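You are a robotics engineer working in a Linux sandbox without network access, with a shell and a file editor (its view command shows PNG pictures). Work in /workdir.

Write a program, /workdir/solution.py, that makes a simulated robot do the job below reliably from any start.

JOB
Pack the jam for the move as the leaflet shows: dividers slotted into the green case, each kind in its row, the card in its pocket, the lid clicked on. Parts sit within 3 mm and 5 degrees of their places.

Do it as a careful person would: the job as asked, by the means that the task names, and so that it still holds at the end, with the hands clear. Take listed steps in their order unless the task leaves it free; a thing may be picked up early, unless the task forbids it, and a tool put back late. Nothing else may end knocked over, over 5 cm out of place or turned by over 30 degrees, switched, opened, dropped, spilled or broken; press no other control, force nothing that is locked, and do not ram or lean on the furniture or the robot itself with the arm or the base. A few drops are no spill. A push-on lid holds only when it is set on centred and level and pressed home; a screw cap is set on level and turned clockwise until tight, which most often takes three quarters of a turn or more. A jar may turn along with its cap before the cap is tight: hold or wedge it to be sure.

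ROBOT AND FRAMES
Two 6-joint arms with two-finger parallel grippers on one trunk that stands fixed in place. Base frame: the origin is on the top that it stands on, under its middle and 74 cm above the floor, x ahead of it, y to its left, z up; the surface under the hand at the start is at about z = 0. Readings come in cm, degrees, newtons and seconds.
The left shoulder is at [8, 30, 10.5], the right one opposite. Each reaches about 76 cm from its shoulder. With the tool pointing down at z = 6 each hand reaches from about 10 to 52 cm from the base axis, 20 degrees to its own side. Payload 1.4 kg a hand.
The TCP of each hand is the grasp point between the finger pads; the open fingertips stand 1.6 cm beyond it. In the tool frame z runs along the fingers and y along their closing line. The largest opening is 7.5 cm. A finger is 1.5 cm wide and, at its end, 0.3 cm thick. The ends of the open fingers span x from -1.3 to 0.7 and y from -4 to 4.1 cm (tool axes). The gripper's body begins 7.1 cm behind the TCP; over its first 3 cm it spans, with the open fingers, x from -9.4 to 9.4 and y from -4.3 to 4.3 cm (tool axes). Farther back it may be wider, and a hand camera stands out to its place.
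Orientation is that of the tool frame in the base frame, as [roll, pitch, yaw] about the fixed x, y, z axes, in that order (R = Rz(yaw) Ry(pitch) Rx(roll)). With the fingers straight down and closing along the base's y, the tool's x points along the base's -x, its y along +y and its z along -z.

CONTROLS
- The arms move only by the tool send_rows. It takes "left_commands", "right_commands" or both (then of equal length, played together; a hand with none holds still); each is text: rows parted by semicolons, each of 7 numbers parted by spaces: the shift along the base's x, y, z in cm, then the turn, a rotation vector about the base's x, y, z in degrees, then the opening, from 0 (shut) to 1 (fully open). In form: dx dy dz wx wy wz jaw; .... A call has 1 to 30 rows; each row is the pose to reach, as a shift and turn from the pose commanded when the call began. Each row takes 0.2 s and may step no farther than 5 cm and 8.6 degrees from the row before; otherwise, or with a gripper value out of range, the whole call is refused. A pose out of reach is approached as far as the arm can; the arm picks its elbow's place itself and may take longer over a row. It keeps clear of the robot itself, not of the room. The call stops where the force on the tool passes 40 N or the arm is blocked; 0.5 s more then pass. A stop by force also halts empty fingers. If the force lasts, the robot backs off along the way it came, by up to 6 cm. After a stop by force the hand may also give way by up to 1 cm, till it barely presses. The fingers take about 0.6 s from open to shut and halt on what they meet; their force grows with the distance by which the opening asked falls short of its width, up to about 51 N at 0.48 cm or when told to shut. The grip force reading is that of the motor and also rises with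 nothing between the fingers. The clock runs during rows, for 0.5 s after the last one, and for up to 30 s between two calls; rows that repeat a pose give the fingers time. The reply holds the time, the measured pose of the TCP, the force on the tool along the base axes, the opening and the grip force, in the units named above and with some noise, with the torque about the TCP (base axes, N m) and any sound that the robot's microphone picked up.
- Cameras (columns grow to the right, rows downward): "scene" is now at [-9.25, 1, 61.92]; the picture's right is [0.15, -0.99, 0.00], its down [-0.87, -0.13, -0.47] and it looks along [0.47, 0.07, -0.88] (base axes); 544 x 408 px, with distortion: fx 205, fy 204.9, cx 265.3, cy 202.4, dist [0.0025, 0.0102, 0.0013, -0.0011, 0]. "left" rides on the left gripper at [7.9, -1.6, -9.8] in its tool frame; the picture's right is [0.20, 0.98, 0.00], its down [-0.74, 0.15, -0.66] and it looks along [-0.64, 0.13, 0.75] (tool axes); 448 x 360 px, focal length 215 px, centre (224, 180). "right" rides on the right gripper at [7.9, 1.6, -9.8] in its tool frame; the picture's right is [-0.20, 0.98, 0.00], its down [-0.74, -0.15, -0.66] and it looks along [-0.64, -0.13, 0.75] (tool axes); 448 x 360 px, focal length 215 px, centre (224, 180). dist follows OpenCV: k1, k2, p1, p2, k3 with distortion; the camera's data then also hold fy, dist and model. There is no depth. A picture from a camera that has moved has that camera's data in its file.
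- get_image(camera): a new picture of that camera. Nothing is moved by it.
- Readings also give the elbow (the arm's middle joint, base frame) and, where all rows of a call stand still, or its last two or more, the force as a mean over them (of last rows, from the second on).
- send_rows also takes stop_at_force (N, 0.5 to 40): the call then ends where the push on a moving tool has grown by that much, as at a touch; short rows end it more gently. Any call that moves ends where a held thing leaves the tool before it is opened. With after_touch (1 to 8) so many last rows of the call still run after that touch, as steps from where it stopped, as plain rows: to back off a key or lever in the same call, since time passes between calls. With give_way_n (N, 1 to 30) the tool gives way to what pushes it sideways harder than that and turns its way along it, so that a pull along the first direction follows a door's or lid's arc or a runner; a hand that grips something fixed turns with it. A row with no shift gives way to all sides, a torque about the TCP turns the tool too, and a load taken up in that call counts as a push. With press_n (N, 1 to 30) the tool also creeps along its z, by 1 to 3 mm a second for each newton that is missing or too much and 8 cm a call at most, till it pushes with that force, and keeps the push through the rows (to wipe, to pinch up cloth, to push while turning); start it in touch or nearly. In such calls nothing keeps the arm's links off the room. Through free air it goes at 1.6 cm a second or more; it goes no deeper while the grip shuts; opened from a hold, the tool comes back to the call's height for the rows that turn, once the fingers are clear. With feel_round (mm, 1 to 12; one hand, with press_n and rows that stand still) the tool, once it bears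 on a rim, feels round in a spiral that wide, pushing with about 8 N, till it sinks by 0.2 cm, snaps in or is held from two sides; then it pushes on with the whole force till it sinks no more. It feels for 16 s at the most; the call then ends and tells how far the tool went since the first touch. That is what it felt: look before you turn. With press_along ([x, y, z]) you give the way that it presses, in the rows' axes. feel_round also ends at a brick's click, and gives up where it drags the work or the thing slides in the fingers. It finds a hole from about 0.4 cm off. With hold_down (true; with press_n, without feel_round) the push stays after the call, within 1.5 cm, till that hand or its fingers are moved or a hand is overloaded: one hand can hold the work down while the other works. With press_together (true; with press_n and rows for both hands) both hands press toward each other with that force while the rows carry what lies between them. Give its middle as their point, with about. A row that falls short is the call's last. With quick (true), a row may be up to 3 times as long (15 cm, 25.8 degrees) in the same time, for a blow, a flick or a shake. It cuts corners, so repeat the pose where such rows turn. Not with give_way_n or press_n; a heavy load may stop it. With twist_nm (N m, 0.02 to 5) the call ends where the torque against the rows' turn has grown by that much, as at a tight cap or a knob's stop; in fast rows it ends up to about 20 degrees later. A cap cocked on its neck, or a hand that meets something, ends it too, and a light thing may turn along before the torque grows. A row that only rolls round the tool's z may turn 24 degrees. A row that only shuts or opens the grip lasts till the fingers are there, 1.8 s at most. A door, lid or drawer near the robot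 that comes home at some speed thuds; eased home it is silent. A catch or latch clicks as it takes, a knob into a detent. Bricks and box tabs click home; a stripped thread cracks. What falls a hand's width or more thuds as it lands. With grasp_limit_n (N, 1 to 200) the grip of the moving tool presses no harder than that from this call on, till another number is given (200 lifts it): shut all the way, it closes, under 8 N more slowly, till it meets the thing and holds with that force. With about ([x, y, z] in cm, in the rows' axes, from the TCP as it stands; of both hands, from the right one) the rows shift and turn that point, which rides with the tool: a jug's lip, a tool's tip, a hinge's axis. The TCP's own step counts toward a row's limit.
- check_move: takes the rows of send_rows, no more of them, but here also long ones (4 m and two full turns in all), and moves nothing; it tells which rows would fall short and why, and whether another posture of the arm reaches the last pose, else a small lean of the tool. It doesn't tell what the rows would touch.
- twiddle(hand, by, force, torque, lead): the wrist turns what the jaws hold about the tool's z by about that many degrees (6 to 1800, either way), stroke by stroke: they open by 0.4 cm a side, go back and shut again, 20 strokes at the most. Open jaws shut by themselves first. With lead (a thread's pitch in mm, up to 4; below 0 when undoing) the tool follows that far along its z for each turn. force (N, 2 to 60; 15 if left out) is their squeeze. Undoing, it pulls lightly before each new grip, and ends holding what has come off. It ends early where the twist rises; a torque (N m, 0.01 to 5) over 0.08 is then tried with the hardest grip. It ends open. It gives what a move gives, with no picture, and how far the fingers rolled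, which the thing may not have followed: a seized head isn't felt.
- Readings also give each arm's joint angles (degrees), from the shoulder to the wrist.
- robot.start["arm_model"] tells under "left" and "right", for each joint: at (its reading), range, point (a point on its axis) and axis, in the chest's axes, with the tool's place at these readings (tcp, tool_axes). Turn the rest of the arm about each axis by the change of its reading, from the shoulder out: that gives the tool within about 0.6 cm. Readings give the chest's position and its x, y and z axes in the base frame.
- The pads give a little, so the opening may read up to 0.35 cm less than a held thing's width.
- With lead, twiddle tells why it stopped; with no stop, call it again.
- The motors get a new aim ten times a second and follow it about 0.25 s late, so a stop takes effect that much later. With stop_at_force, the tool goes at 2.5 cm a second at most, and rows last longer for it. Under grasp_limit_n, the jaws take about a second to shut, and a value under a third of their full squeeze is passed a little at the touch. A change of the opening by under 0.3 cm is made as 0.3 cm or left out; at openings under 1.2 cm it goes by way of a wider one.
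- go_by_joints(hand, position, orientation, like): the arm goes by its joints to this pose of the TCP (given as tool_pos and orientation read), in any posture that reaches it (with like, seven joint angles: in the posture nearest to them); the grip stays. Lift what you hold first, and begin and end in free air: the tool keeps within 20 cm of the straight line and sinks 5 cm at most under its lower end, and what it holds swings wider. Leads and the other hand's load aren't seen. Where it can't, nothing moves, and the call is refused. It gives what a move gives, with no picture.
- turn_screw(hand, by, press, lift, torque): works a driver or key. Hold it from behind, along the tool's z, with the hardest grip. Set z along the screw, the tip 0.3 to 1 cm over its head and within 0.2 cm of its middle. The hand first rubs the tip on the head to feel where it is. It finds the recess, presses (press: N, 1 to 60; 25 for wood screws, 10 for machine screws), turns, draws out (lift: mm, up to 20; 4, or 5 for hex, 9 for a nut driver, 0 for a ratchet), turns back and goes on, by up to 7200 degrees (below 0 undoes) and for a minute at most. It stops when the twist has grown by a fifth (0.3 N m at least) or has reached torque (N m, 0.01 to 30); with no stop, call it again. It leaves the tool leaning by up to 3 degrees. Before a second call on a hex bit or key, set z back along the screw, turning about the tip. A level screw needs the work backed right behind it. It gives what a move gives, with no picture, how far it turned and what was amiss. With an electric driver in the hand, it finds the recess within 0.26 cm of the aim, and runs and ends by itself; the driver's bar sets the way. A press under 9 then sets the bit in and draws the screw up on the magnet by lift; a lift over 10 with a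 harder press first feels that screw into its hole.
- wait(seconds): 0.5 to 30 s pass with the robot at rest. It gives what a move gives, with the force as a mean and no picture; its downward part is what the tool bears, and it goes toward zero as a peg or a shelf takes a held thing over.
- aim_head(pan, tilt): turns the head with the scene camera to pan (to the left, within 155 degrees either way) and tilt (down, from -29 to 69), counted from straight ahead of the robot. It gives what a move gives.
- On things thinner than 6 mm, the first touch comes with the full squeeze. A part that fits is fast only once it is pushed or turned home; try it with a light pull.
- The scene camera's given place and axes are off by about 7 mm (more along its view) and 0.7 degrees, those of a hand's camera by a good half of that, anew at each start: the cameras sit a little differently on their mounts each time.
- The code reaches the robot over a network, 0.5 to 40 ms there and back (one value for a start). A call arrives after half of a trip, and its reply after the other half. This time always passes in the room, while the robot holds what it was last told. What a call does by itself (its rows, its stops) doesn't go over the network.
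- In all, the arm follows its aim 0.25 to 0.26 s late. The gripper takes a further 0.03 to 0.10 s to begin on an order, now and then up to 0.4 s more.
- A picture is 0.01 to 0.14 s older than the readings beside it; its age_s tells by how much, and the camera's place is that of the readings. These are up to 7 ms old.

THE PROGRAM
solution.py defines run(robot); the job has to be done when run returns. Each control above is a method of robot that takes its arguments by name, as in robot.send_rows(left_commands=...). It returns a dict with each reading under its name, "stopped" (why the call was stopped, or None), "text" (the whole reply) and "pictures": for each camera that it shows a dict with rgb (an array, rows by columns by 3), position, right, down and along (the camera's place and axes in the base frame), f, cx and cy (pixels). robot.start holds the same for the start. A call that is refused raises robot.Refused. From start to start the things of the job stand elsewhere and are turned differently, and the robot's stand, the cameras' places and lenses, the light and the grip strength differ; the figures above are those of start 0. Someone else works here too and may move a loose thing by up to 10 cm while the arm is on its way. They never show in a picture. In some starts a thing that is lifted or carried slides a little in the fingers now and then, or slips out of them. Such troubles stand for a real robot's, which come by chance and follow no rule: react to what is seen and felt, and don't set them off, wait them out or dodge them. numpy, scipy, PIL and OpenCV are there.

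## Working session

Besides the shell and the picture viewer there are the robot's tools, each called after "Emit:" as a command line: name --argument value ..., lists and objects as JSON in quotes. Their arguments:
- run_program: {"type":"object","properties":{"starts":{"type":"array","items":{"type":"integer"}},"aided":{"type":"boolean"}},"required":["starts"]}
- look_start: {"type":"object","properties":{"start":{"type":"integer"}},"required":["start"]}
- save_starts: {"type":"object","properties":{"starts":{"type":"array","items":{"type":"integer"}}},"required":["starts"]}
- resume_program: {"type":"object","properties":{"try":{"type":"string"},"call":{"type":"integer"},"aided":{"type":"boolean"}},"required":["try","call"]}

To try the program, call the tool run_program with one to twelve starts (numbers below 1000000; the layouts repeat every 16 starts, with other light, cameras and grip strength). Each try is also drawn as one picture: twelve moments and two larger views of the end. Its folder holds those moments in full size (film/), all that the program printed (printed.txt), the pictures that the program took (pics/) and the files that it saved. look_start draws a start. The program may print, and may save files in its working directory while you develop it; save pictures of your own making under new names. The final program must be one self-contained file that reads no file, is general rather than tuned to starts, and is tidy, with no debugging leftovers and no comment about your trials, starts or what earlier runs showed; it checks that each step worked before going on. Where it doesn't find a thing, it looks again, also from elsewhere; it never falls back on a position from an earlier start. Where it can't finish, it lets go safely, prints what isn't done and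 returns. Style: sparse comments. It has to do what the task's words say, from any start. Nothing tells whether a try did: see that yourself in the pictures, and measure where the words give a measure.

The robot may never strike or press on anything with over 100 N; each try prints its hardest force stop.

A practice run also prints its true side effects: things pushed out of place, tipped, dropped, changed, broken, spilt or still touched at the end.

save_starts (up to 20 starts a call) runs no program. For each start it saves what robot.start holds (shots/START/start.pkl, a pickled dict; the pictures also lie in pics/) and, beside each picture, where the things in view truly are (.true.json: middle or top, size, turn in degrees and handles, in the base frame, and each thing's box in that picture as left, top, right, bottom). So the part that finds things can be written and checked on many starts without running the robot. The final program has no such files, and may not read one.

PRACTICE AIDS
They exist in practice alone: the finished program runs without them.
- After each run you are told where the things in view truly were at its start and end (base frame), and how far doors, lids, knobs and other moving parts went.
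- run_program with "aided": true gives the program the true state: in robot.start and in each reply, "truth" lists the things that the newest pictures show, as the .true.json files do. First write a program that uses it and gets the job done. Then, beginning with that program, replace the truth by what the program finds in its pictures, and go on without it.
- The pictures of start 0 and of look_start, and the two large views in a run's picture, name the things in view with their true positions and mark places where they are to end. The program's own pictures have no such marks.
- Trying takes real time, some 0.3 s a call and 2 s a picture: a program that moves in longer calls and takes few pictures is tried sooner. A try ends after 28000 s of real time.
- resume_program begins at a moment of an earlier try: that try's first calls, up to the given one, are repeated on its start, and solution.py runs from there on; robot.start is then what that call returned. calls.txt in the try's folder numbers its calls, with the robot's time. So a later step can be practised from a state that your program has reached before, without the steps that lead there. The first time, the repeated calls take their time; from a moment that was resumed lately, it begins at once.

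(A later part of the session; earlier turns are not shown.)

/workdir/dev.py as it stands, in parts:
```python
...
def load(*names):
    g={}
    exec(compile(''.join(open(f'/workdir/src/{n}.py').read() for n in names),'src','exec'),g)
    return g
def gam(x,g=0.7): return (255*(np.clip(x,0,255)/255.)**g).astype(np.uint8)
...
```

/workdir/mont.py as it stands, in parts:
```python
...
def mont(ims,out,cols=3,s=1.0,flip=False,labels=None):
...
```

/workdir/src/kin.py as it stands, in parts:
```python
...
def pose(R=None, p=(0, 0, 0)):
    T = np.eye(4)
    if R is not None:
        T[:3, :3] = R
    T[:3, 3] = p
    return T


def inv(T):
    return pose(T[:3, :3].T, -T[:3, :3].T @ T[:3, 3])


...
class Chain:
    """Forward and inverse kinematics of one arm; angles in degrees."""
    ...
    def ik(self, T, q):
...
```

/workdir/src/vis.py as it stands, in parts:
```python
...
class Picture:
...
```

```bash
cd /workdir; cat src/ex0.py src/ex2.py dev.py mont.py; cat t4.py t11.py
```

```text
import pickle
def down(yaw, pitch=0, roll=0):
    return Rot.from_euler('xyz', [roll,pitch,yaw], degrees=True).as_matrix() @ DOWN
class XArm:
    def __init__(self, robot, h):
        self.robot=robot; self.h=h; s=robot.start
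        self.chain=Chain(s['arm_model'][h], np.array([0,0,10.5]))
        self.q=self.chain.q0.copy(); self.cmd=self.chain.fk(self.q); self.jaw=1.0; self.r=s
    def meas(self):
        return pose(Rot.from_euler('xyz',self.r[self.h+'_orientation'],degrees=True).as_matrix(), self.r[self.h+'_tool_pos'])
    def send(self, Ts, jaw=None, **kw):
        if jaw is not None: self.jaw=jaw
        for i in range(0,len(Ts),30):
            rows=[np.r_[T[:3,3]-self.cmd[:3,3], np.degrees(logrot(T[:3,:3]@self.cmd[:3,:3].T)), self.jaw] for T in Ts[i:i+30]]
            r=self.r=self.robot.send_rows(**{self.h+'_commands':'; '.join(' '.join('%.3f'%x for x in r) for r in rows)},**kw)
            self.cmd=Ts[i:i+30][-1]
            for k in r:
                if 'reach' in k or 'sound' in k or 'heard' in k: print('  !!',k,r[k])
            if r['stopped']:
                print('  !!',r['stopped']); self.cmd=self.meas(); break
        self.q=self.chain.ik(self.cmd,self.q)
        return r
    def goto(self,p,R,jaw=None,lin=False,v=3.5,**kw):
        T=pose(R,p); q=self.chain.ik(T,self.q)
        if q is None or (q<self.chain.lo+2).any() or (q>self.chain.hi-2).any():
            print('unreachable',p,q); return None
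        if lin:
            d=T[:3,3]-self.cmd[:3,3]; w=logrot(R@self.cmd[:3,:3].T)
            n=int(max(np.linalg.norm(d)/v,np.degrees(np.linalg.norm(w))/7))+1
            Ts=[pose(rotvec(w*t)@self.cmd[:3,:3],self.cmd[:3,3]+d*t) for t in np.arange(1,n+1)/n]
        else:
            n=1
            while True:
                Ts=[self.chain.fk(self.q+(q-self.q)*t) for t in np.arange(n+1)/n]
                if all(np.linalg.norm(a[:3,3]-b[:3,3])<v and np.linalg.norm(logrot(a[:3,:3]@b[:3,:3].T))<0.13 for a,b in zip(Ts,Ts[1:])): break
                n+=1
            Ts=Ts[1:]
        r=self.send(Ts+[T],jaw,**kw)
        M=self.meas()
        print(self.h,np.round(p,1),'err',(M[:3,3]-p).round(2),np.degrees(logrot(M[:3,:3]@R.T)).round(1),'dq',(np.array(r[self.h+'_joint angles'])[Chain.USED]-q).round(1),r[self.h+'_force'],r[self.h+'_width'],r['clock'])
        return r
import time
def run(robot):
    t0=time.time()
    L,R=XArm(robot,'left'),XArm(robot,'right'); log=[]
    tr=robot.start['truth']; case=[t for t in tr if t['name']=='jam case'][0]; c=np.array(case['centre'])
    def shot(a,tag,cam=None):
        cam=cam or a.h
        r=robot.get_image(camera=cam); log.append(dict(hand=a.h,cam=cam,tag=tag,pic=r['pictures'][cam],r={k:v for k,v in a.r.items() if k not in('pictures','truth')},q=a.q.copy(),truth=r.get('truth')))
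    A,B=(L,R) if c[1]>0 else (R,L); sg=1 if c[1]>0 else -1
    B.goto([6,-58*sg,15],down(-90*sg))
    for j in (1,0.5,0.2,0):
        B.goto([22,-42*sg,12],down(-30*sg),j); shot(B,'finger')
        A.goto([22,42*sg,12],down(30*sg),j); shot(A,'finger')
    shot(A,'scene','scene')
    rng=np.random.default_rng(1); n=0
    while n<26:
        yaw=rng.uniform(-130,130)-35*sg; Rm=down(yaw,rng.uniform(-25,25),rng.uniform(-15,15))
        d=rng.uniform(-3,9); z=rng.uniform(11,16)
        p=np.r_[c[:2]-d*np.array([np.cos(np.radians(yaw)),np.sin(np.radians(yaw))])+rng.normal(0,3,2),z]
        q=A.chain.ik(pose(Rm,p),A.chain.q0)
        if q is None or (q<A.chain.lo+5).any() or (q>A.chain.hi-5).any(): continue
        if min(A.chain.fk(A.q+(q-A.q)*t)[2,3] for t in np.linspace(0,1,10))<10.8: continue
        if A.goto(p,Rm,0) is None: continue
        shot(A,'case'); n+=1
        if n%6==0: shot(A,'scene','scene')
    A.goto([c[0]-5,c[1],11.5],down(0),0); q0=A.q.copy()
    for d in [0,1,2,3,2.5,2,1.5,1,0,-1,-2,-1.5,-1,-0.5,0,1]:
        q=q0+d*np.array([1,.7,-.7,-1,1,1]); T=A.chain.fk(q); A.goto(T[:3,3],T[:3,:3]); shot(A,'play')
    pickle.dump(dict(log=log,start=robot.start),open('log.pkl','wb'))
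    print('real',time.time()-t0)
import pickle, json, glob, sys, numpy as np, cv2
from mont import mont
np.set_printoptions(precision=2,suppress=True,linewidth=170)
def load(*names):
    g={}
    exec(compile(''.join(open(f'/workdir/src/{n}.py').read() for n in names),'src','exec'),g)
    return g
def gam(x,g=0.7): return (255*(np.clip(x,0,255)/255.)**g).astype(np.uint8)
def canvas(pic,s=2): return cv2.resize(gam(pic.rgb[:,:,::-1]),None,fx=s,fy=s,interpolation=cv2.INTER_CUBIC)
def dots(im,uv,col,s=2,r=1):
    for p in np.asarray(uv).reshape(-1,2):
        if np.abs(p).max()<5000: cv2.circle(im,tuple(np.rint(((p+0.5)*s-0.5)*16).astype(int)),int(r*16),col,-1,cv2.LINE_AA,4)
import sys,cv2,numpy as np,glob
def mont(ims,out,cols=3,s=1.0,flip=False,labels=None):
    o=[]
    for i,im in enumerate(ims):
        if flip: im=im[::-1,::-1]
        im=cv2.resize(np.ascontiguousarray(im),None,fx=s,fy=s,interpolation=cv2.INTER_CUBIC)
        cv2.putText(im,str(labels[i] if labels else i),(4,18),0,0.6,(0,255,255),2); o.append(im)
    H=max(x.shape[0] for x in o);W=max(x.shape[1] for x in o)
    o=[np.pad(x,((0,H-x.shape[0]),(0,W-x.shape[1]),(0,0))) for x in o]
    while len(o)%cols: o.append(o[0]*0)
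    cv2.imwrite(out,np.vstack([np.hstack(o[i:i+cols]) for i in range(0,len(o),cols)]))
from dev import *
globals().update(load('kin','vis'))
def mk(a=9.1,b=8.7,z0=4.0,z1=4.4,pw=3.6,pz=3.0,pb=0.0,L=9.6,H=5.2,py=10.8,c=9.2,cz=4.9):
    return [(-a,a,b,a,0,H),(-a,a,-a,-b,0,H),(b,a,-a,a,0,H),(-a,-b,-a,a,0,H),(-a,a,-a,a,0,0.4),
      (-L,L,a,L,z0,z1),(-L,L,-L,-a,z0,z1),(a,L,-L,L,z0,z1),(-L,-a,-L,L,z0,z1),(-pw,pw,-py,-a,pb,pz),
 (-c,c,a,c,z1,cz),(-c,c,-c,-a,z1,cz),(a,c,-c,c,z1,cz),(-c,-a,-c,c,z1,cz)]
def case_true(tr):
    t=[t for t in tr if t['name']=='jam case'][0]
    R=rotz(t['yaw']); return pose(R,np.r_[t['centre'][:2],0]+R@[0,0.6,0])
def gripmask(pic):
    m=((pic.rgb.max(2)<110)&(green(pic.rgb)<0.3)).astype(np.uint8); m[:135]=0
    m=cv2.morphologyEx(m,cv2.MORPH_OPEN,np.ones((3,3)))
    pic.hidden[290:]=1
    cv2.fillPoly(pic.hidden,[np.array([[210,135],[238,135],[310,260],[310,300],[138,300],[138,260]])],1)
if __name__=='__main__':
    body=Body(mk(),green); ims=[]
    D=pickle.load(open('runs/005_start5/log.pkl','rb')); C=case_true(D['start']['truth'])
    for l in [l for l in D['log'] if l['tag']=='case']:
        pic=Picture(l['pic']); gripmask(pic)
        Tx=lambda x: inv(pic.T@twist(x))@C
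        x,sh,n,cov=fit(pic,lambda x:[g+(0,) for g in body.outline(pic,Tx(x))],lambda x,p,t:apply(Tx(x),p),[1.5]*3+[4]*3,(30,20,10,5,3,2))
        print(x,round(sh,2),n)
        im=canvas(pic)
        for k,p,nn in body.outline(pic,Tx(x)): dots(im,pic.project(apply(Tx(x),p)),(0,0,255) if k is green else (255,0,0))
        ims.append(im[:600])
    mont(ims[:6],'v/a.png',2,1)
from t10 import *
V=np.array([[0.7,0.15,1.5],[0.7,0.5,-1.5],[0.8,2.3,-5.6],[0.8,2.3,-6.4],[0.3,0,1.5],[-0.6,0,0.7],[-4.0,0.3,-5.3]])
SEG=[(0,1,12),(1,2,24),(5,6,24),(4,5,3)]
dk=lambda c:-np.log(c.max(-1)+25)
def pts(V,w):
    P=[];D=[]
    for sg in(-1,1):
        for a,b,n in SEG:
            if a>=4 and (w<(7 if sg>0 else 3.5) or (a==4 and sg>0)): continue
            if a==2 and sg<0: continue
            t=np.linspace(0.12,0.88,n)[:,None]
            p=V[a]*(1-t)+V[b]*t; p=(p+[0,w/2,0])*[1,sg,1]; P.append(p); D.append(np.tile((V[b]-V[a])*[1,sg,1]*sg*(1 if a<4 else -1),(n,1)))
    return np.vstack(P),np.vstack(D)
def outl(pic,Xc,V,w):
    P,D=pts(V,w); T=inv(Xc); uv=pic.project(apply(T,P)); t=pic.project(apply(T,P+0.01*D))-uv; t/=np.linalg.norm(t,axis=1)[:,None]
    return P,t[:,::-1]*[1,-1],uv
cams={}
for k,pic,w in [d for d in data if d[2]>1]: cams.setdefault(k,[]).append((pic,w))
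xs={k:np.zeros(6) for k in cams}; sig=np.array([.45]*3+[.4]*3)
class Multi:
    pass
for it in range(9):
    H=np.zeros((21,21)); g=np.zeros(21); keep=[]; rs=[]
    reach=[12,12,8,5,3,3,2,2,2][it]
    for k,L in cams.items():
        x=xs[k]; A=[];r=[];ww=[]
        if it==0:
            pic,w=L[0]; Xc=lambda x:X@twist(x)
            x=xs[k]=fit(pic,lambda x:[(dk,)+outl(pic,Xc(x),V,w)[:2]+(0,)],lambda x,p,t:apply(inv(Xc(x)),p),sig,(25,20,14,10))[0]
        for pic,w in L:
            P,n,uv=outl(pic,X@twist(x),V,w); d,st=pic.edges(uv,n,dk,reach)
            f=lambda x,V:(pic.project(apply(inv(X@twist(x)),pts(V,w)[0]))*n).sum(1); f0=f(x,V)
            J=[(f(x+e*1e-3,V)-f0)/1e-3 for e in np.eye(6)]+[(f(x,V+e.reshape(7,3)*1e-3)-f0)/1e-3 for e in np.eye(21)]
            A.append(np.array(J).T); r.append(d); ww.append(ramp(st,0.1,0.35)/(1+(d/max(0.5,reach/4))**2)**2)
        A=np.vstack(A);r=np.concatenate(r);w=np.concatenate(ww); rs.append(r[w>0.1])
        M=A.T@(w[:,None]*A); b=A.T@(w*r); M[:6,:6]+=np.diag(1/sig**2); b[:6]-=x/sig**2
        Mi=np.linalg.inv(M[:6,:6]); K=Mi@M[:6,6:]; H+=M[6:,6:]-M[6:,:6]@K; g+=b[6:]-K.T@b[:6]; keep.append((k,Mi@b[:6],K))
    d=np.linalg.solve(H+np.eye(21)*30,g); V=V+d.reshape(7,3)
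    for k,m,K in keep: xs[k]=xs[k]+m-K@d
    print(it,np.concatenate(rs).std().round(3))
print(V.round(3).tolist()); A=np.array(list(xs.values())); print(A.mean(0),A.std(0))
for k in [(5,'right'),(0,'left'),(7,'right'),(9,'left')]: print(k,xs[k])
pickle.dump((X,V,xs),open('fing.pkl','wb'))
ims=[]
for i in (0,3,8,13,33,35,37,39,70):
    k,pic,w=data[i]; im=canvas(pic,2); dots(im,outl(pic,X@twist(xs[k]),V,w)[2],(0,0,255),2,1.2); ims.append(im[230:640,60:860])
mont(ims,'v/a.png',3,0.75)
```

View /workdir/start0/pics/000_scene.png

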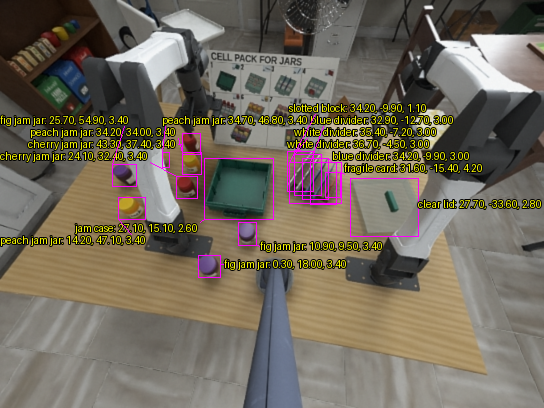

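```bash
cd /workdir; ls shots/0 shots/0/pics runs runs/*; cat shots/0/pics/*scene.true.json | head -c 5000; python -c "
import pickle
s=pickle.load(open('shots/0/start.pkl','rb'))
print(s['arm_model']['right'])
print(s['arm_model']['left'])
"
```

```text
runs:
003_start6
004_start6
005_start0
005_start5
005_start7
005_start9

runs/003_start6:
calls.txt
film.png
log.pkl
printed.txt
solution.py

runs/004_start6:
calls.txt
film.png
log.pkl
printed.txt
solution.py

runs/005_start0:
calls.txt
film.png
log.pkl
printed.txt
solution.py

runs/005_start5:
calls.txt
film.png
log.pkl
printed.txt
solution.py

runs/005_start7:
calls.txt
film.png
log.pkl
printed.txt
solution.py

runs/005_start9:
calls.txt
film.png
log.pkl
printed.txt
solution.py

shots/0:
pics
start.pkl

shots/0/pics:
000_left.json
000_left.png
000_left.true.json
000_right.json
000_right.png
000_right.true.json
000_scene.json
000_scene.png
000_scene.true.json
{"time_s": 0.0, "things": [{"name": "jam case", "centre": [27.1, 15.1, 2.6], "size": [19.2, 20.4, 5.2], "yaw": -90.0, "tilt": 0, "foot_top_z": [0.0, 5.2], "box": [204, 158, 273, 219]}, {"name": "white divider", "centre": [36.7, -4.5, 3.0], "size": [17.2, 0.3, 4.4], "yaw": 155.0, "tilt": 0, "foot_top_z": [0.8, 5.2], "box": [287, 151, 313, 191]}, {"name": "blue divider", "centre": [34.2, -9.9, 3.0], "size": [17.2, 0.3, 4.4], "yaw": 155.0, "tilt": 0, "foot_top_z": [0.8, 5.2], "box": [302, 158, 328, 199]}, {"name": "white divider", "centre": [35.4, -7.2, 3.0], "size": [17.2, 0.3, 4.4], "yaw": 155.0, "tilt": 0, "foot_top_z": [0.8, 5.2], "box": [294, 154, 321, 195]}, {"name": "blue divider", "centre": [32.9, -12.7, 3.0], "size": [17.2, 0.3, 4.4], "yaw": 155.0, "tilt": 0, "foot_top_z": [0.8, 5.2], "box": [310, 162, 336, 204]}, {"name": "fragile card", "centre": [31.6, -15.4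, 4.2], "size": [6.4, 0.3, 6.8], "yaw": 155.0, "tilt": 0, "foot_top_z": [0.8, 7.6], "box": [325, 172, 340, 197]}, {"name": "cherry jam jar", "centre": [24.1, 32.4, 3.4], "size": [4.9, 4.9, 6.8], "yaw": -98.0, "tilt": 0, "foot_top_z": [0.0, 6.8], "box": [176, 176, 197, 198]}, {"name": "cherry jam jar", "centre": [43.3, 37.4, 3.4], "size": [4.9, 4.9, 6.8], "yaw": 53.0, "tilt": 0, "foot_top_z": [0.0, 6.8], "box": [182, 133, 200, 154]}, {"name": "peach jam jar", "centre": [34.2, 34.0, 3.4], "size": [4.9, 4.9, 6.8], "yaw": -115.0, "tilt": 0, "foot_top_z": [0.0, 6.8], "box": [182, 152, 201, 174]}, {"name": "peach jam jar", "centre": [14.2, 47.1, 3.4], "size": [4.9, 4.9, 6.8], "yaw": -55.0, "tilt": 0, "foot_top_z": [0.0, 6.8], "box": [118, 197, 145, 219]}, {"name": "peach jam jar", "centre": [34.7, 46.8, 3.4], "size": [4.9, 4.9, 6.8], "yaw": -75.0, "tilt": 0, "foot_top_z": [0.0, 6.8], "box": [162, 152, 169, 167]}, {"name": "fig jam jar", "centre": [0.3, 18.0, 3.4], "size": [4.9, 4.9, 6.8], "yaw": -115.0, "tilt": 0, "foot_top_z": [0.0, 6.8], "box": [198, 255, 220, 277]}, {"name": "fig jam jar", "centre": [25.7, 54.9, 3.4], "size": [4.9, 4.9, 6.8], "yaw": 25.0, "tilt": 0, "foot_top_z": [0.0, 6.8], "box": [112, 164, 136, 186]}, {"name": "fig jam jar", "centre": [10.9, 9.5, 3.4], "size": [4.9, 4.9, 6.8], "yaw": -38.0, "tilt": 0, "foot_top_z": [0.0, 6.8], "box": [238, 222, 256, 245]}, {"name": "clear lid", "centre": [27.7, -33.6, 2.8], "size": [19.2, 19.2, 5.6], "yaw": -169.0, "tilt": 0, "foot_top_z": [0.0, 5.6], "box": [350, 178, 418, 236]}, {"name": "slotted block", "centre": [34.2, -9.9, 1.1], "size": [15.0, 10.0, 2.2], "yaw": -115.0, "tilt": 0, "foot_top_z": [0.0, 2.2], "box": [289, 162, 341, 203]}]}{'at': [0.43, 25.44, 0.0, 73.41, 81.96, 89.78, 0.42], 'range': [[-148.0, 173.0],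 [-88.0, 118.0], [0.0, 0.0], [2.0, 175.0], [-88.0, 88.0], [2.0, 178.0], [-118.0, 118.0]], 'point': [[6.0, -30.0, -4.09], [8.0, -29.98, 0.0], [8.0, -29.98, 0.0], [19.34, -29.9, 23.84], [44.47, -29.71, 26.0], [48.32, -29.68, 18.54], [44.32, -29.7, 15.07]], 'axis': [[0.0, 0.0, 1.0], [-0.0076, 1.0, 0.0], [0.0, 0.0, 0.0], [-0.0076, 1.0, 0.0], [-0.0076, 1.0, 0.0], [-0.9999, -0.0076, 0.0143], [-0.0144, 0.0037, -0.9999]], 'slides': [False, False, False, False, False, False, False], 'tcp': [39.73, -29.65, 2.03], 'tool_axes': [[-0.9999, -0.0003, 0.0144], [-0.0002, 1.0, 0.0037], [-0.0144, 0.0037, -0.9999]]}
{'at': [0.41, 25.27, 0.0, 74.65, 80.97, 89.76, 0.4], 'range': [[-148.0, 173.0], [-88.0, 118.0], [0.0, 0.0], [2.0, 175.0], [-88.0, 88.0], [2.0, 178.0], [-118.0, 118.0]], 'point': [[6.0, 30.0, -4.09], [8.0, 29.98, 0.0], [8.0, 29.98, 0.0], [19.27, 29.9, 23.88], [44.44, 29.72, 25.57], [48.27, 29.7, 18.11], [44.27, 29.71, 14.64]], 'axis': [[0.0, 0.0, -1.0], [0.0071, 1.0, 0.0], [0.0, 0.0, 0.0], [0.0071, 1.0, 0.0], [0.0071, 1.0, 0.0], [0.9999, -0.0071, -0.0155], [0.0155, 0.0041, 0.9999]], 'slides': [False, False, False, False, False, False, False], 'tcp': [39.66, 29.66, 1.61], 'tool_axes': [[-0.9999, 0.0002, 0.0155], [0.0002, 1.0, -0.0041], [-0.0155, -0.0041, -0.9999]]}
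```

```bash
cd /workdir; cat > t14.py <<'E'
from dev import *
ims=[pickle.load(open(f'shots/{i}/start.pkl','rb'))['pictures']['scene']['rgb'][40:330,40:500,::-1] for i in range(16)]
mont(ims,'v/a.png',4,1)
L=pickle.load(open('runs/004_start6/log.pkl','rb'))
print(len(L))
mont([gam(L[i][1]['rgb'][:,:,::-1]) for i in (1,2,3,4,5,6,7,8,14)],'v/b.png',3,1.3)
for i in range(16):
    tr=json.load(open(f'shots/{i}/pics/000_scene.true.json'))['things']
    print(i,'; '.join('%s %.0f,%.0f,%.0f'%(t['name'].split()[-1],*t['centre'][:2],t['yaw']) for t in tr if t['name'] in('jam case','slotted block','clear lid')),'|',' '.join('%s(%.0f,%.0f)'%(t['name'][0],*t['centre'][:2]) for t in tr if 'jar' in t['name']),[t['name'] for t in tr if not any(k in t['name'] for k in('jam','divider','card','lid','block'))])
E
python t14.py
```

```text
24
0 case 27,15,-90; lid 28,-34,-169; block 34,-10,-115 | c(24,32) c(43,37) p(34,34) p(14,47) p(35,47) f(0,18) f(26,55) f(11,10) []
1 case 36,-16,-90; lid 37,-63,140 | c(38,-0) c(18,-21) c(29,7) p(43,16) p(22,30) p(8,12) f(46,6) f(58,12) f(21,-13) []
2 case 38,-17,13; lid 34,-63,9 | c(22,24) c(19,-10) c(36,8) p(9,6) p(59,10) p(18,1) f(37,-0) f(31,31) f(39,17) []
3 case 35,-3,89; lid 34,-52,47 | c(26,34) c(34,12) c(38,37) p(28,25) p(55,19) p(51,36) f(43,12) f(17,-18) f(6,8) []
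4 case 37,-21,-82; lid 32,-65,-72; block 28,-42,-88 | c(16,3) c(25,-2) c(46,-6) p(9,12) p(18,-18) p(35,-4) f(41,11) f(54,15) f(28,5) []
5 case 24,-16,-72; lid 35,-63,178; block 31,-40,-100 | c(39,31) c(35,9) c(48,18) p(9,12) p(33,1) p(34,22) f(44,-2) f(45,-24) f(45,-11) []
6 case 22,3,-1; lid 40,-45,150 | c(54,49) c(31,24) c(38,-2) p(16,47) p(36,11) p(24,48) f(46,14) f(16,23) f(42,35) []
7 case 32,-19,-88; lid 16,-56,-5 | c(39,10) c(12,-8) c(63,12) p(30,15) p(15,11) p(52,21) f(23,4) f(43,-0) f(40,23) []
8 case 34,-8,-91; lid 37,-53,-138 | c(36,17) c(56,14) c(45,26) p(50,36) p(28,18) p(33,30) f(19,21) f(16,-1) f(20,11) []
9 case 36,22,-179; lid 45,-23,-47 | c(7,51) c(22,49) c(29,39) p(20,61) p(22,25) p(52,51) f(42,39) f(35,48) f(33,58) []
10 case 33,2,103; lid 44,-43,-144; block 33,-19,-90 | c(32,40) c(32,19) c(43,28) p(23,35) p(43,41) f(14,19) f(33,28) f(25,20) []
11 case 33,-7,-89; lid 42,-52,-19 | c(36,12) c(15,24) c(20,11) p(60,22) p(42,37) p(13,15) f(46,18) f(16,-12) f(10,-3) []
12 case 31,-1,-1; lid 42,-42,-13; block 23,-21,-95 | c(29,21) c(18,19) c(34,29) p(44,30) p(20,26) p(34,38) f(24,49) f(37,49) []
13 case 23,2,-179; lid 44,-47,-86 | c(20,46) c(47,11) c(40,3) p(24,36) p(36,26) p(36,17) f(47,33) f(35,36) f(20,24) []
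14 case 33,7,-90; lid 28,-35,-96; block 36,-13,-72 | c(10,17) c(22,27) c(47,32) p(19,54) p(38,24) p(38,43) f(46,22) f(21,36) []
15 case 36,2,-105; lid 43,-42,-66; block 37,-20,-97 | c(18,3) c(37,40) p(43,20) p(42,28) p(39,48) f(14,17) f(20,32) f(29,24) []
```

View /workdir/v/a.png

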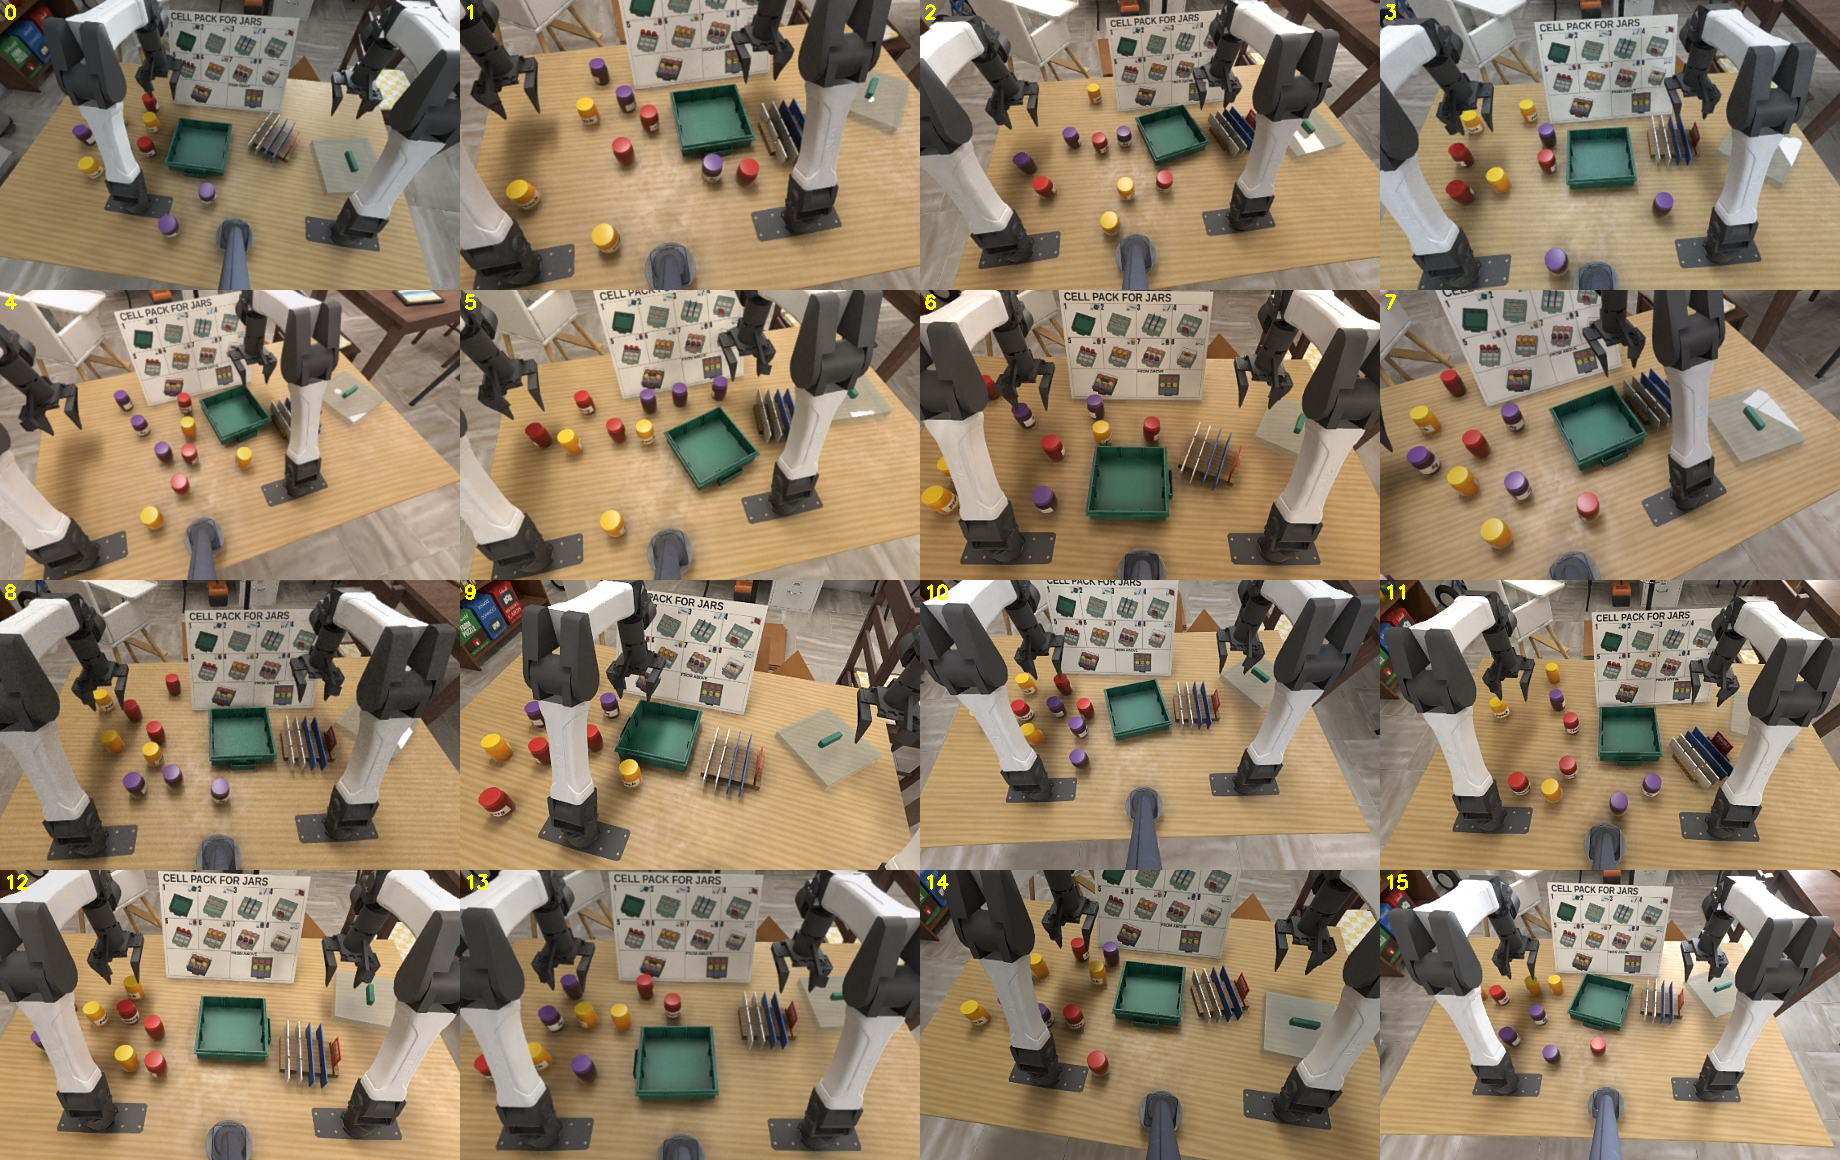

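View /workdir/v/b.png

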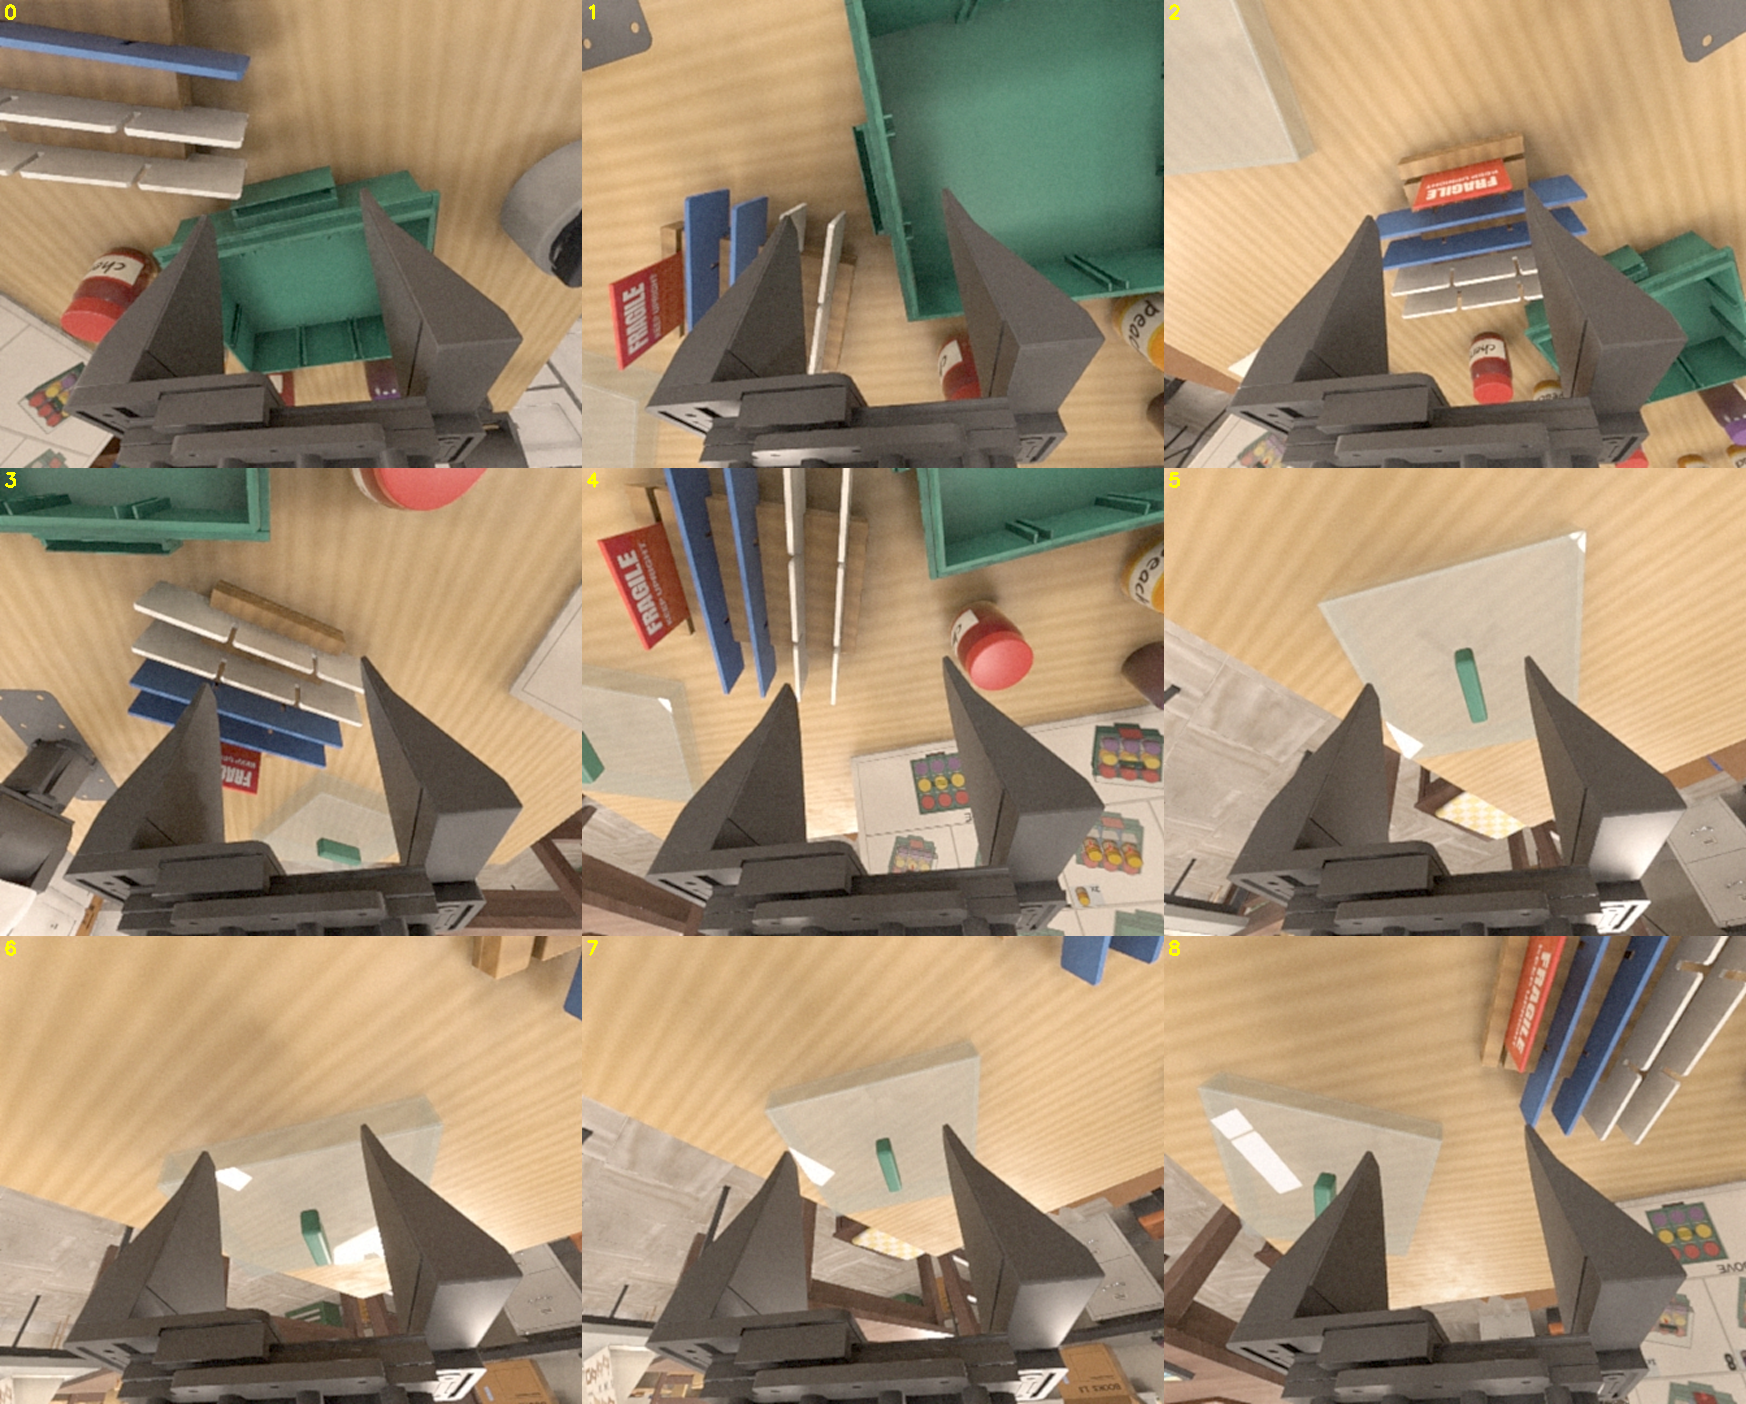

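```bash
cd /workdir; cat > t15.py <<'E'
from dev import *
globals().update(load('kin','vis'))
for s in (5,0):
    D=pickle.load(open(f'runs/005_start{s}/log.pkl','rb'))
    L=[l for l in D['log'] if l['tag'] in('play','case')]; h=L[0]['hand']
    ch=Chain(D['start']['arm_model'][h],np.array([0,0,10.5])); prev=None
    print(s,h)
    for l in L[16:]:
        r=l['r']; T=pose(Rot.from_euler('xyz',r[h+'_orientation'],degrees=True).as_matrix(),r[h+'_tool_pos'])
        q=ch.ik(T,l['q']); X=inv(T)@Picture(l['pic']).T
        if prev is not None: print(l['tag'],(l['q']-prev).round(1),'lag',(q-l['q']).round(2),r[h+'_force'],X[:3,3])
        prev=l['q']
print(r['text']); print({k:v for k,v in l['pic'].items() if k!='rgb'})
E
python t15.py
```

```text
5 right
case [-14.2  -7.2  11.2  -6.5 -12.8  72.3] lag [ 0.14  0.34 -0.35  0.1   0.33 -0.25] [0.9, 0.7, -1.0] [ 7.8   1.62 -9.74]
case [  9.1  -9.   -0.7  -2.4  19.8 -91.3] lag [-0.19  0.14  0.14  0.07 -0.24  0.34] [-0.2, -0.7, 0.1] [ 7.91  1.58 -9.74]
case [  7.6  21.5 -21.4  23.3   3.7 -14.2] lag [-0.04 -0.34  0.57 -0.41  0.03  0.14] [-1.7, -1.1, -1.2] [ 7.89  1.55 -9.75]
case [ 11.3  -1.4   6.7 -10.1  12.9 -15.1] lag [-0.28  0.18 -0.36  0.09 -0.19 -0.06] [0.4, -1.1, -0.6] [ 7.9   1.64 -9.72]
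case [-20.7   6.1  -7.2  -1.7 -22.2  78.8] lag [ 0.26 -0.09  0.37  0.05  0.36 -0.24] [-0.8, -0.7, -1.2] [ 7.84  1.59 -9.73]
case [ -4.5 -10.9   9.4  -2.5  -7.3  35.1] lag [ 0.2   0.17 -0.11 -0.04  0.31 -0.09] [1.2, 0.6, 1.0] [ 7.79  1.6  -9.75]
case [ 18.1   2.8  -2.1   9.3  16.5 -79.9] lag [-0.33 -0.17  0.47 -0.44 -0.21  0.11] [0.5, 0.4, 0.3] [ 7.87  1.59 -9.74]
case [  -0.7  -16.7    9.1    0.6   -1.  -109.6] lag [ 0.1   0.34 -0.29 -0.27  0.03  0.29] [0.7, -0.5, 0.8] [ 7.88  1.69 -9.75]
case [ -1.8   5.5  -6.7 -16.6  -8.1 105.7] lag [ 0.25  0.07  0.02  0.28  0.26 -0.04] [-0.1, 0.0, -0.2] [ 7.87  1.59 -9.73]
play [-0.2  8.9  0.7 14.1  8.7 34.7] lag [ 0.18 -0.28 -0.01 -0.46 -0.17 -0.42] [-0.7, 0.6, 0.5] [ 7.85  1.59 -9.75]
play [ 1.   0.7 -0.7 -1.   1.   1. ] lag [-0.09 -0.3   0.47  0.1  -0.3  -0.29] [0.3, 1.1, -0.2] [ 7.87  1.63 -9.73]
play [ 1.   0.7 -0.7 -1.   1.   1. ] lag [-0.28 -0.03  0.26  0.4  -0.36 -0.49] [-0.3, -1.3, -0.1] [ 7.83  1.61 -9.74]
play [ 1.   0.7 -0.7 -1.   1.   1. ] lag [-0.24 -0.22  0.21  0.16 -0.18 -0.4 ] [1.0, 0.1, 0.1] [ 7.87  1.58 -9.73]
play [-0.5 -0.3  0.3  0.5 -0.5 -0.5] lag [-0.    0.12 -0.09 -0.29 -0.03 -0.06] [0.4, 0.9, 0.3] [ 7.84  1.59 -9.74]
play [-0.5 -0.3  0.3  0.5 -0.5 -0.5] lag [ 0.16  0.28 -0.28 -0.17  0.08  0.13] [0.7, 0.5, 0.7] [ 7.86  1.57 -9.73]
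play [-0.5 -0.3  0.3  0.5 -0.5 -0.5] lag [ 0.08  0.06 -0.06 -0.43  0.09  0.26] [0.2, -0.3, 0.0] [ 7.87  1.58 -9.73]
play [-0.5 -0.3  0.3  0.5 -0.5 -0.5] lag [ 0.33  0.39 -0.36 -0.11  0.53  0.52] [1.3, 0.8, -0.1] [ 7.86  1.56 -9.74]
play [-1.  -0.7  0.7  1.  -1.  -1. ] lag [ 0.24  0.22 -0.17 -0.17  0.34  0.54] [0.1, -0.1, 0.0] [ 7.87  1.6  -9.74]
play [-1.  -0.7  0.7  1.  -1.  -1. ] lag [ 0.24  0.08 -0.28 -0.02  0.53  0.54] [0.2, 0.2, 0.0] [ 7.86  1.6  -9.72]
play [-1.  -0.7  0.7  1.  -1.  -1. ] lag [ 0.09  0.04 -0.25 -0.05  0.48  0.38] [0.4, 1.2, 0.8] [ 7.86  1.58 -9.76]
play [ 0.5  0.4 -0.4 -0.5  0.5  0.5] lag [-0.18  0.06 -0.04  0.35 -0.    0.  ] [-0.1, 0.7, 0.1] [ 7.88  1.58 -9.73]
play [ 0.5  0.3 -0.3 -0.5  0.5  0.5] lag [-0.31 -0.19  0.29  0.22 -0.24 -0.12] [0.0, -0.5, 0.1] [ 7.87  1.58 -9.71]
play [ 0.5  0.3 -0.3 -0.5  0.5  0.5] lag [-0.34 -0.21  0.34  0.26 -0.3  -0.24] [-1.2, 0.0, -0.4] [ 7.85  1.61 -9.75]
play [ 0.5  0.3 -0.3 -0.5  0.5  0.5] lag [-0.16  0.11  0.23  0.27 -0.35 -0.16] [0.6, 0.2, -0.9] [ 7.88  1.61 -9.75]
play [ 1.   0.7 -0.7 -1.   1.   1. ] lag [-0.03 -0.25  0.5  -0.18 -0.25 -0.04] [-0.5, -0.2, 0.0] [ 7.85  1.57 -9.75]
0 left
case [  8.4  -9.6  13.2  -6.6  12.4 -78. ] lag [-0.2   0.23 -0.27  0.26 -0.45  0.17] [-0.4, 1.2, -0.8] [ 7.85 -1.52 -9.66]
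case [-16.9  21.7 -31.5  19.7 -24.1 105. ] lag [ 0.25 -0.24  0.2  -0.07  0.27 -0.03] [0.1, 1.0, -1.1] [ 7.77 -1.63 -9.68]
case [ -9.1   4.4   0.4 -10.8 -12.6  17.4] lag [ 0.22 -0.37 -0.24  0.27  0.26 -0.1 ] [-0.1, -0.5, 0.5] [ 7.77 -1.7  -9.67]
case [ 10.9 -12.6  12.   -1.7  21.6 -88.7] lag [-0.1   0.41 -0.44  0.28 -0.19  0.68] [0.4, -0.3, -0.4] [ 7.8  -1.6  -9.67]
case [  8.7 -14.1  11.1  -0.4   7.7 -30.9] lag [-0.2   0.44 -0.4   0.1  -0.35  0.52] [0.1, -0.9, 0.3] [ 7.81 -1.55 -9.68]
case [-11.4  13.4 -10.8   7.4 -16.5  86.6] lag [ 0.05 -0.15  0.27 -0.22  0.14 -0.49] [-0.7, -0.1, 0.4] [ 7.76 -1.64 -9.72]
case [ -1.9  -2.1  -0.9  -3.9   1.5 107. ] lag [ 0.02  0.2   0.24  0.11 -0.27 -0.66] [-0.5, 0.0, -0.2] [ 7.87 -1.73 -9.7 ]
case [  9.9 -10.5   5.  -10.1  12.3 -98.2] lag [-0.15  0.08  0.01 -0.12 -0.19  0.23] [0.8, -0.5, 0.8] [ 7.79 -1.67 -9.65]
case [-12.2  -0.4   1.    6.6  -3.9  30. ] lag [ 0.23  0.13 -0.15 -0.22  0.21 -0.44] [0.1, -0.2, -0.3] [ 7.83 -1.73 -9.68]
play [ 4.4 12.5 -3.4  5.3 -9.3 -1.9] lag [-0.39 -0.42  0.41 -0.34  0.02  0.  ] [0.3, 0.1, -1.1] [ 7.77 -1.74 -9.69]
play [ 1.   0.7 -0.7 -1.   1.   1. ] lag [-0.16 -0.27  0.24  0.13 -0.2  -0.16] [0.4, 0.1, -0.8] [ 7.82 -1.68 -9.7 ]
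play [ 1.   0.7 -0.7 -1.   1.   1. ] lag [-0.22 -0.26  0.39  0.1  -0.37 -0.24] [0.0, 0.4, -0.2] [ 7.78 -1.74 -9.7 ]
play [ 1.   0.7 -0.7 -1.   1.   1. ] lag [-0.27  0.12 -0.07  0.44 -0.37 -0.41] [-0.6, 0.8, -0.3] [ 7.81 -1.69 -9.67]
play [-0.5 -0.3  0.3  0.5 -0.5 -0.5] lag [ 0.1   0.23 -0.12 -0.12  0.14  0.06] [0.8, 0.6, 0.4] [ 7.8  -1.68 -9.69]
play [-0.5 -0.3  0.3  0.5 -0.5 -0.5] lag [ 0.2   0.41 -0.29 -0.17  0.25  0.18] [0.4, 0.8, 0.0] [ 7.81 -1.69 -9.68]
play [-0.5 -0.3  0.3  0.5 -0.5 -0.5] lag [ 0.27  0.45 -0.34 -0.12  0.31  0.36] [0.2, -0.9, -0.2] [ 7.79 -1.7  -9.69]
play [-0.5 -0.3  0.3  0.5 -0.5 -0.5] lag [ 0.34  0.33 -0.3  -0.    0.37  0.43] [0.3, -0.7, 0.1] [ 7.77 -1.7  -9.68]
play [-1.  -0.7  0.7  1.  -1.  -1. ] lag [ 0.13  0.08 -0.05 -0.41  0.15  0.33] [0.4, 0.4, 0.4] [ 7.79 -1.69 -9.69]
play [-1.  -0.7  0.7  1.  -1.  -1. ] lag [ 0.26  0.03 -0.1  -0.26  0.39  0.56] [0.2, -0.8, 0.7] [ 7.78 -1.69 -9.72]
play [-1.  -0.7  0.7  1.  -1.  -1. ] lag [ 0.35  0.19 -0.2  -0.1   0.34  0.43] [1.6, -0.9, 0.4] [ 7.77 -1.72 -9.68]
play [ 0.5  0.4 -0.4 -0.5  0.5  0.5] lag [ 0.   -0.07  0.1   0.17  0.09 -0.01] [-0.7, 0.5, 0.3] [ 7.78 -1.7  -9.71]
play [ 0.5  0.3 -0.3 -0.5  0.5  0.5] lag [ 0.24  0.1  -0.01  0.33 -0.12  0.12] [0.3, 0.0, 0.3] [ 7.77 -1.68 -9.72]
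play [ 0.5  0.3 -0.3 -0.5  0.5  0.5] lag [ 0.04 -0.12  0.11  0.41 -0.14  0.03] [0.0, -0.2, -0.5] [ 7.76 -1.71 -9.72]
play [ 0.5  0.3 -0.3 -0.5  0.5  0.5] lag [-0.11 -0.01  0.08  0.4  -0.21 -0.12] [-0.2, 0.4, -0.5] [ 7.77 -1.68 -9.69]
play [ 1.   0.7 -0.7 -1.   1.   1. ] lag [-0.13 -0.09  0.1   0.37 -0.16 -0.23] [0.3, 0.7, -0.6] [ 7.79 -1.72 -9.69]
clock: 106.3
left_tool_pos: [22.45, 14.67, 11.44]
left_orientation: [179.7, 1.0, 179.9]
left_force: [0.3, 0.7, -0.6]
left_ft_torque: [0.0, 0.02, -0.04]
left_width: 0.0
left_gripper_force: 39.6
left_joint angles: [36.9, -3.4, 0.0, 110.2, 72.6, 90.9, 36.8]
left_elbow: [6.41, 29.7, 36.9]
right_tool_pos: [21.99, -41.98, 12.01]
right_orientation: [179.9, -0.1, 150.0]
right_force: [0.1, 0.6, 1.0]
right_ft_torque: [0.0, 0.0, -0.05]
right_width: 0.0
right_gripper_force: 38.9
right_joint angles: [-35.7, -6.2, 0.0, 111.5, 74.7, 89.9, -5.7]
right_elbow: [5.3, -29.5, 36.8]
left joints allow a turn about the tool's z of: [170.0, -80.0]
chest position: [-0.0, -0.01, 10.5]
chest axes: [[1.0, 0.0, 0.0], [0.0, 1.0, 0.0], [0.0, 0.0, 1.0]]
head pan, tilt: [8.5, 61.9]
{'position': array([14.49, 12.91, 20.98]), 'right': array([-0.2 ,  0.98,  0.  ]), 'down': array([0.73, 0.15, 0.67]), 'along': array([ 0.66,  0.14, -0.74]), 'f': 214.9, 'cx': 224.0, 'cy': 180.0, 'age_s': 0.051}
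```

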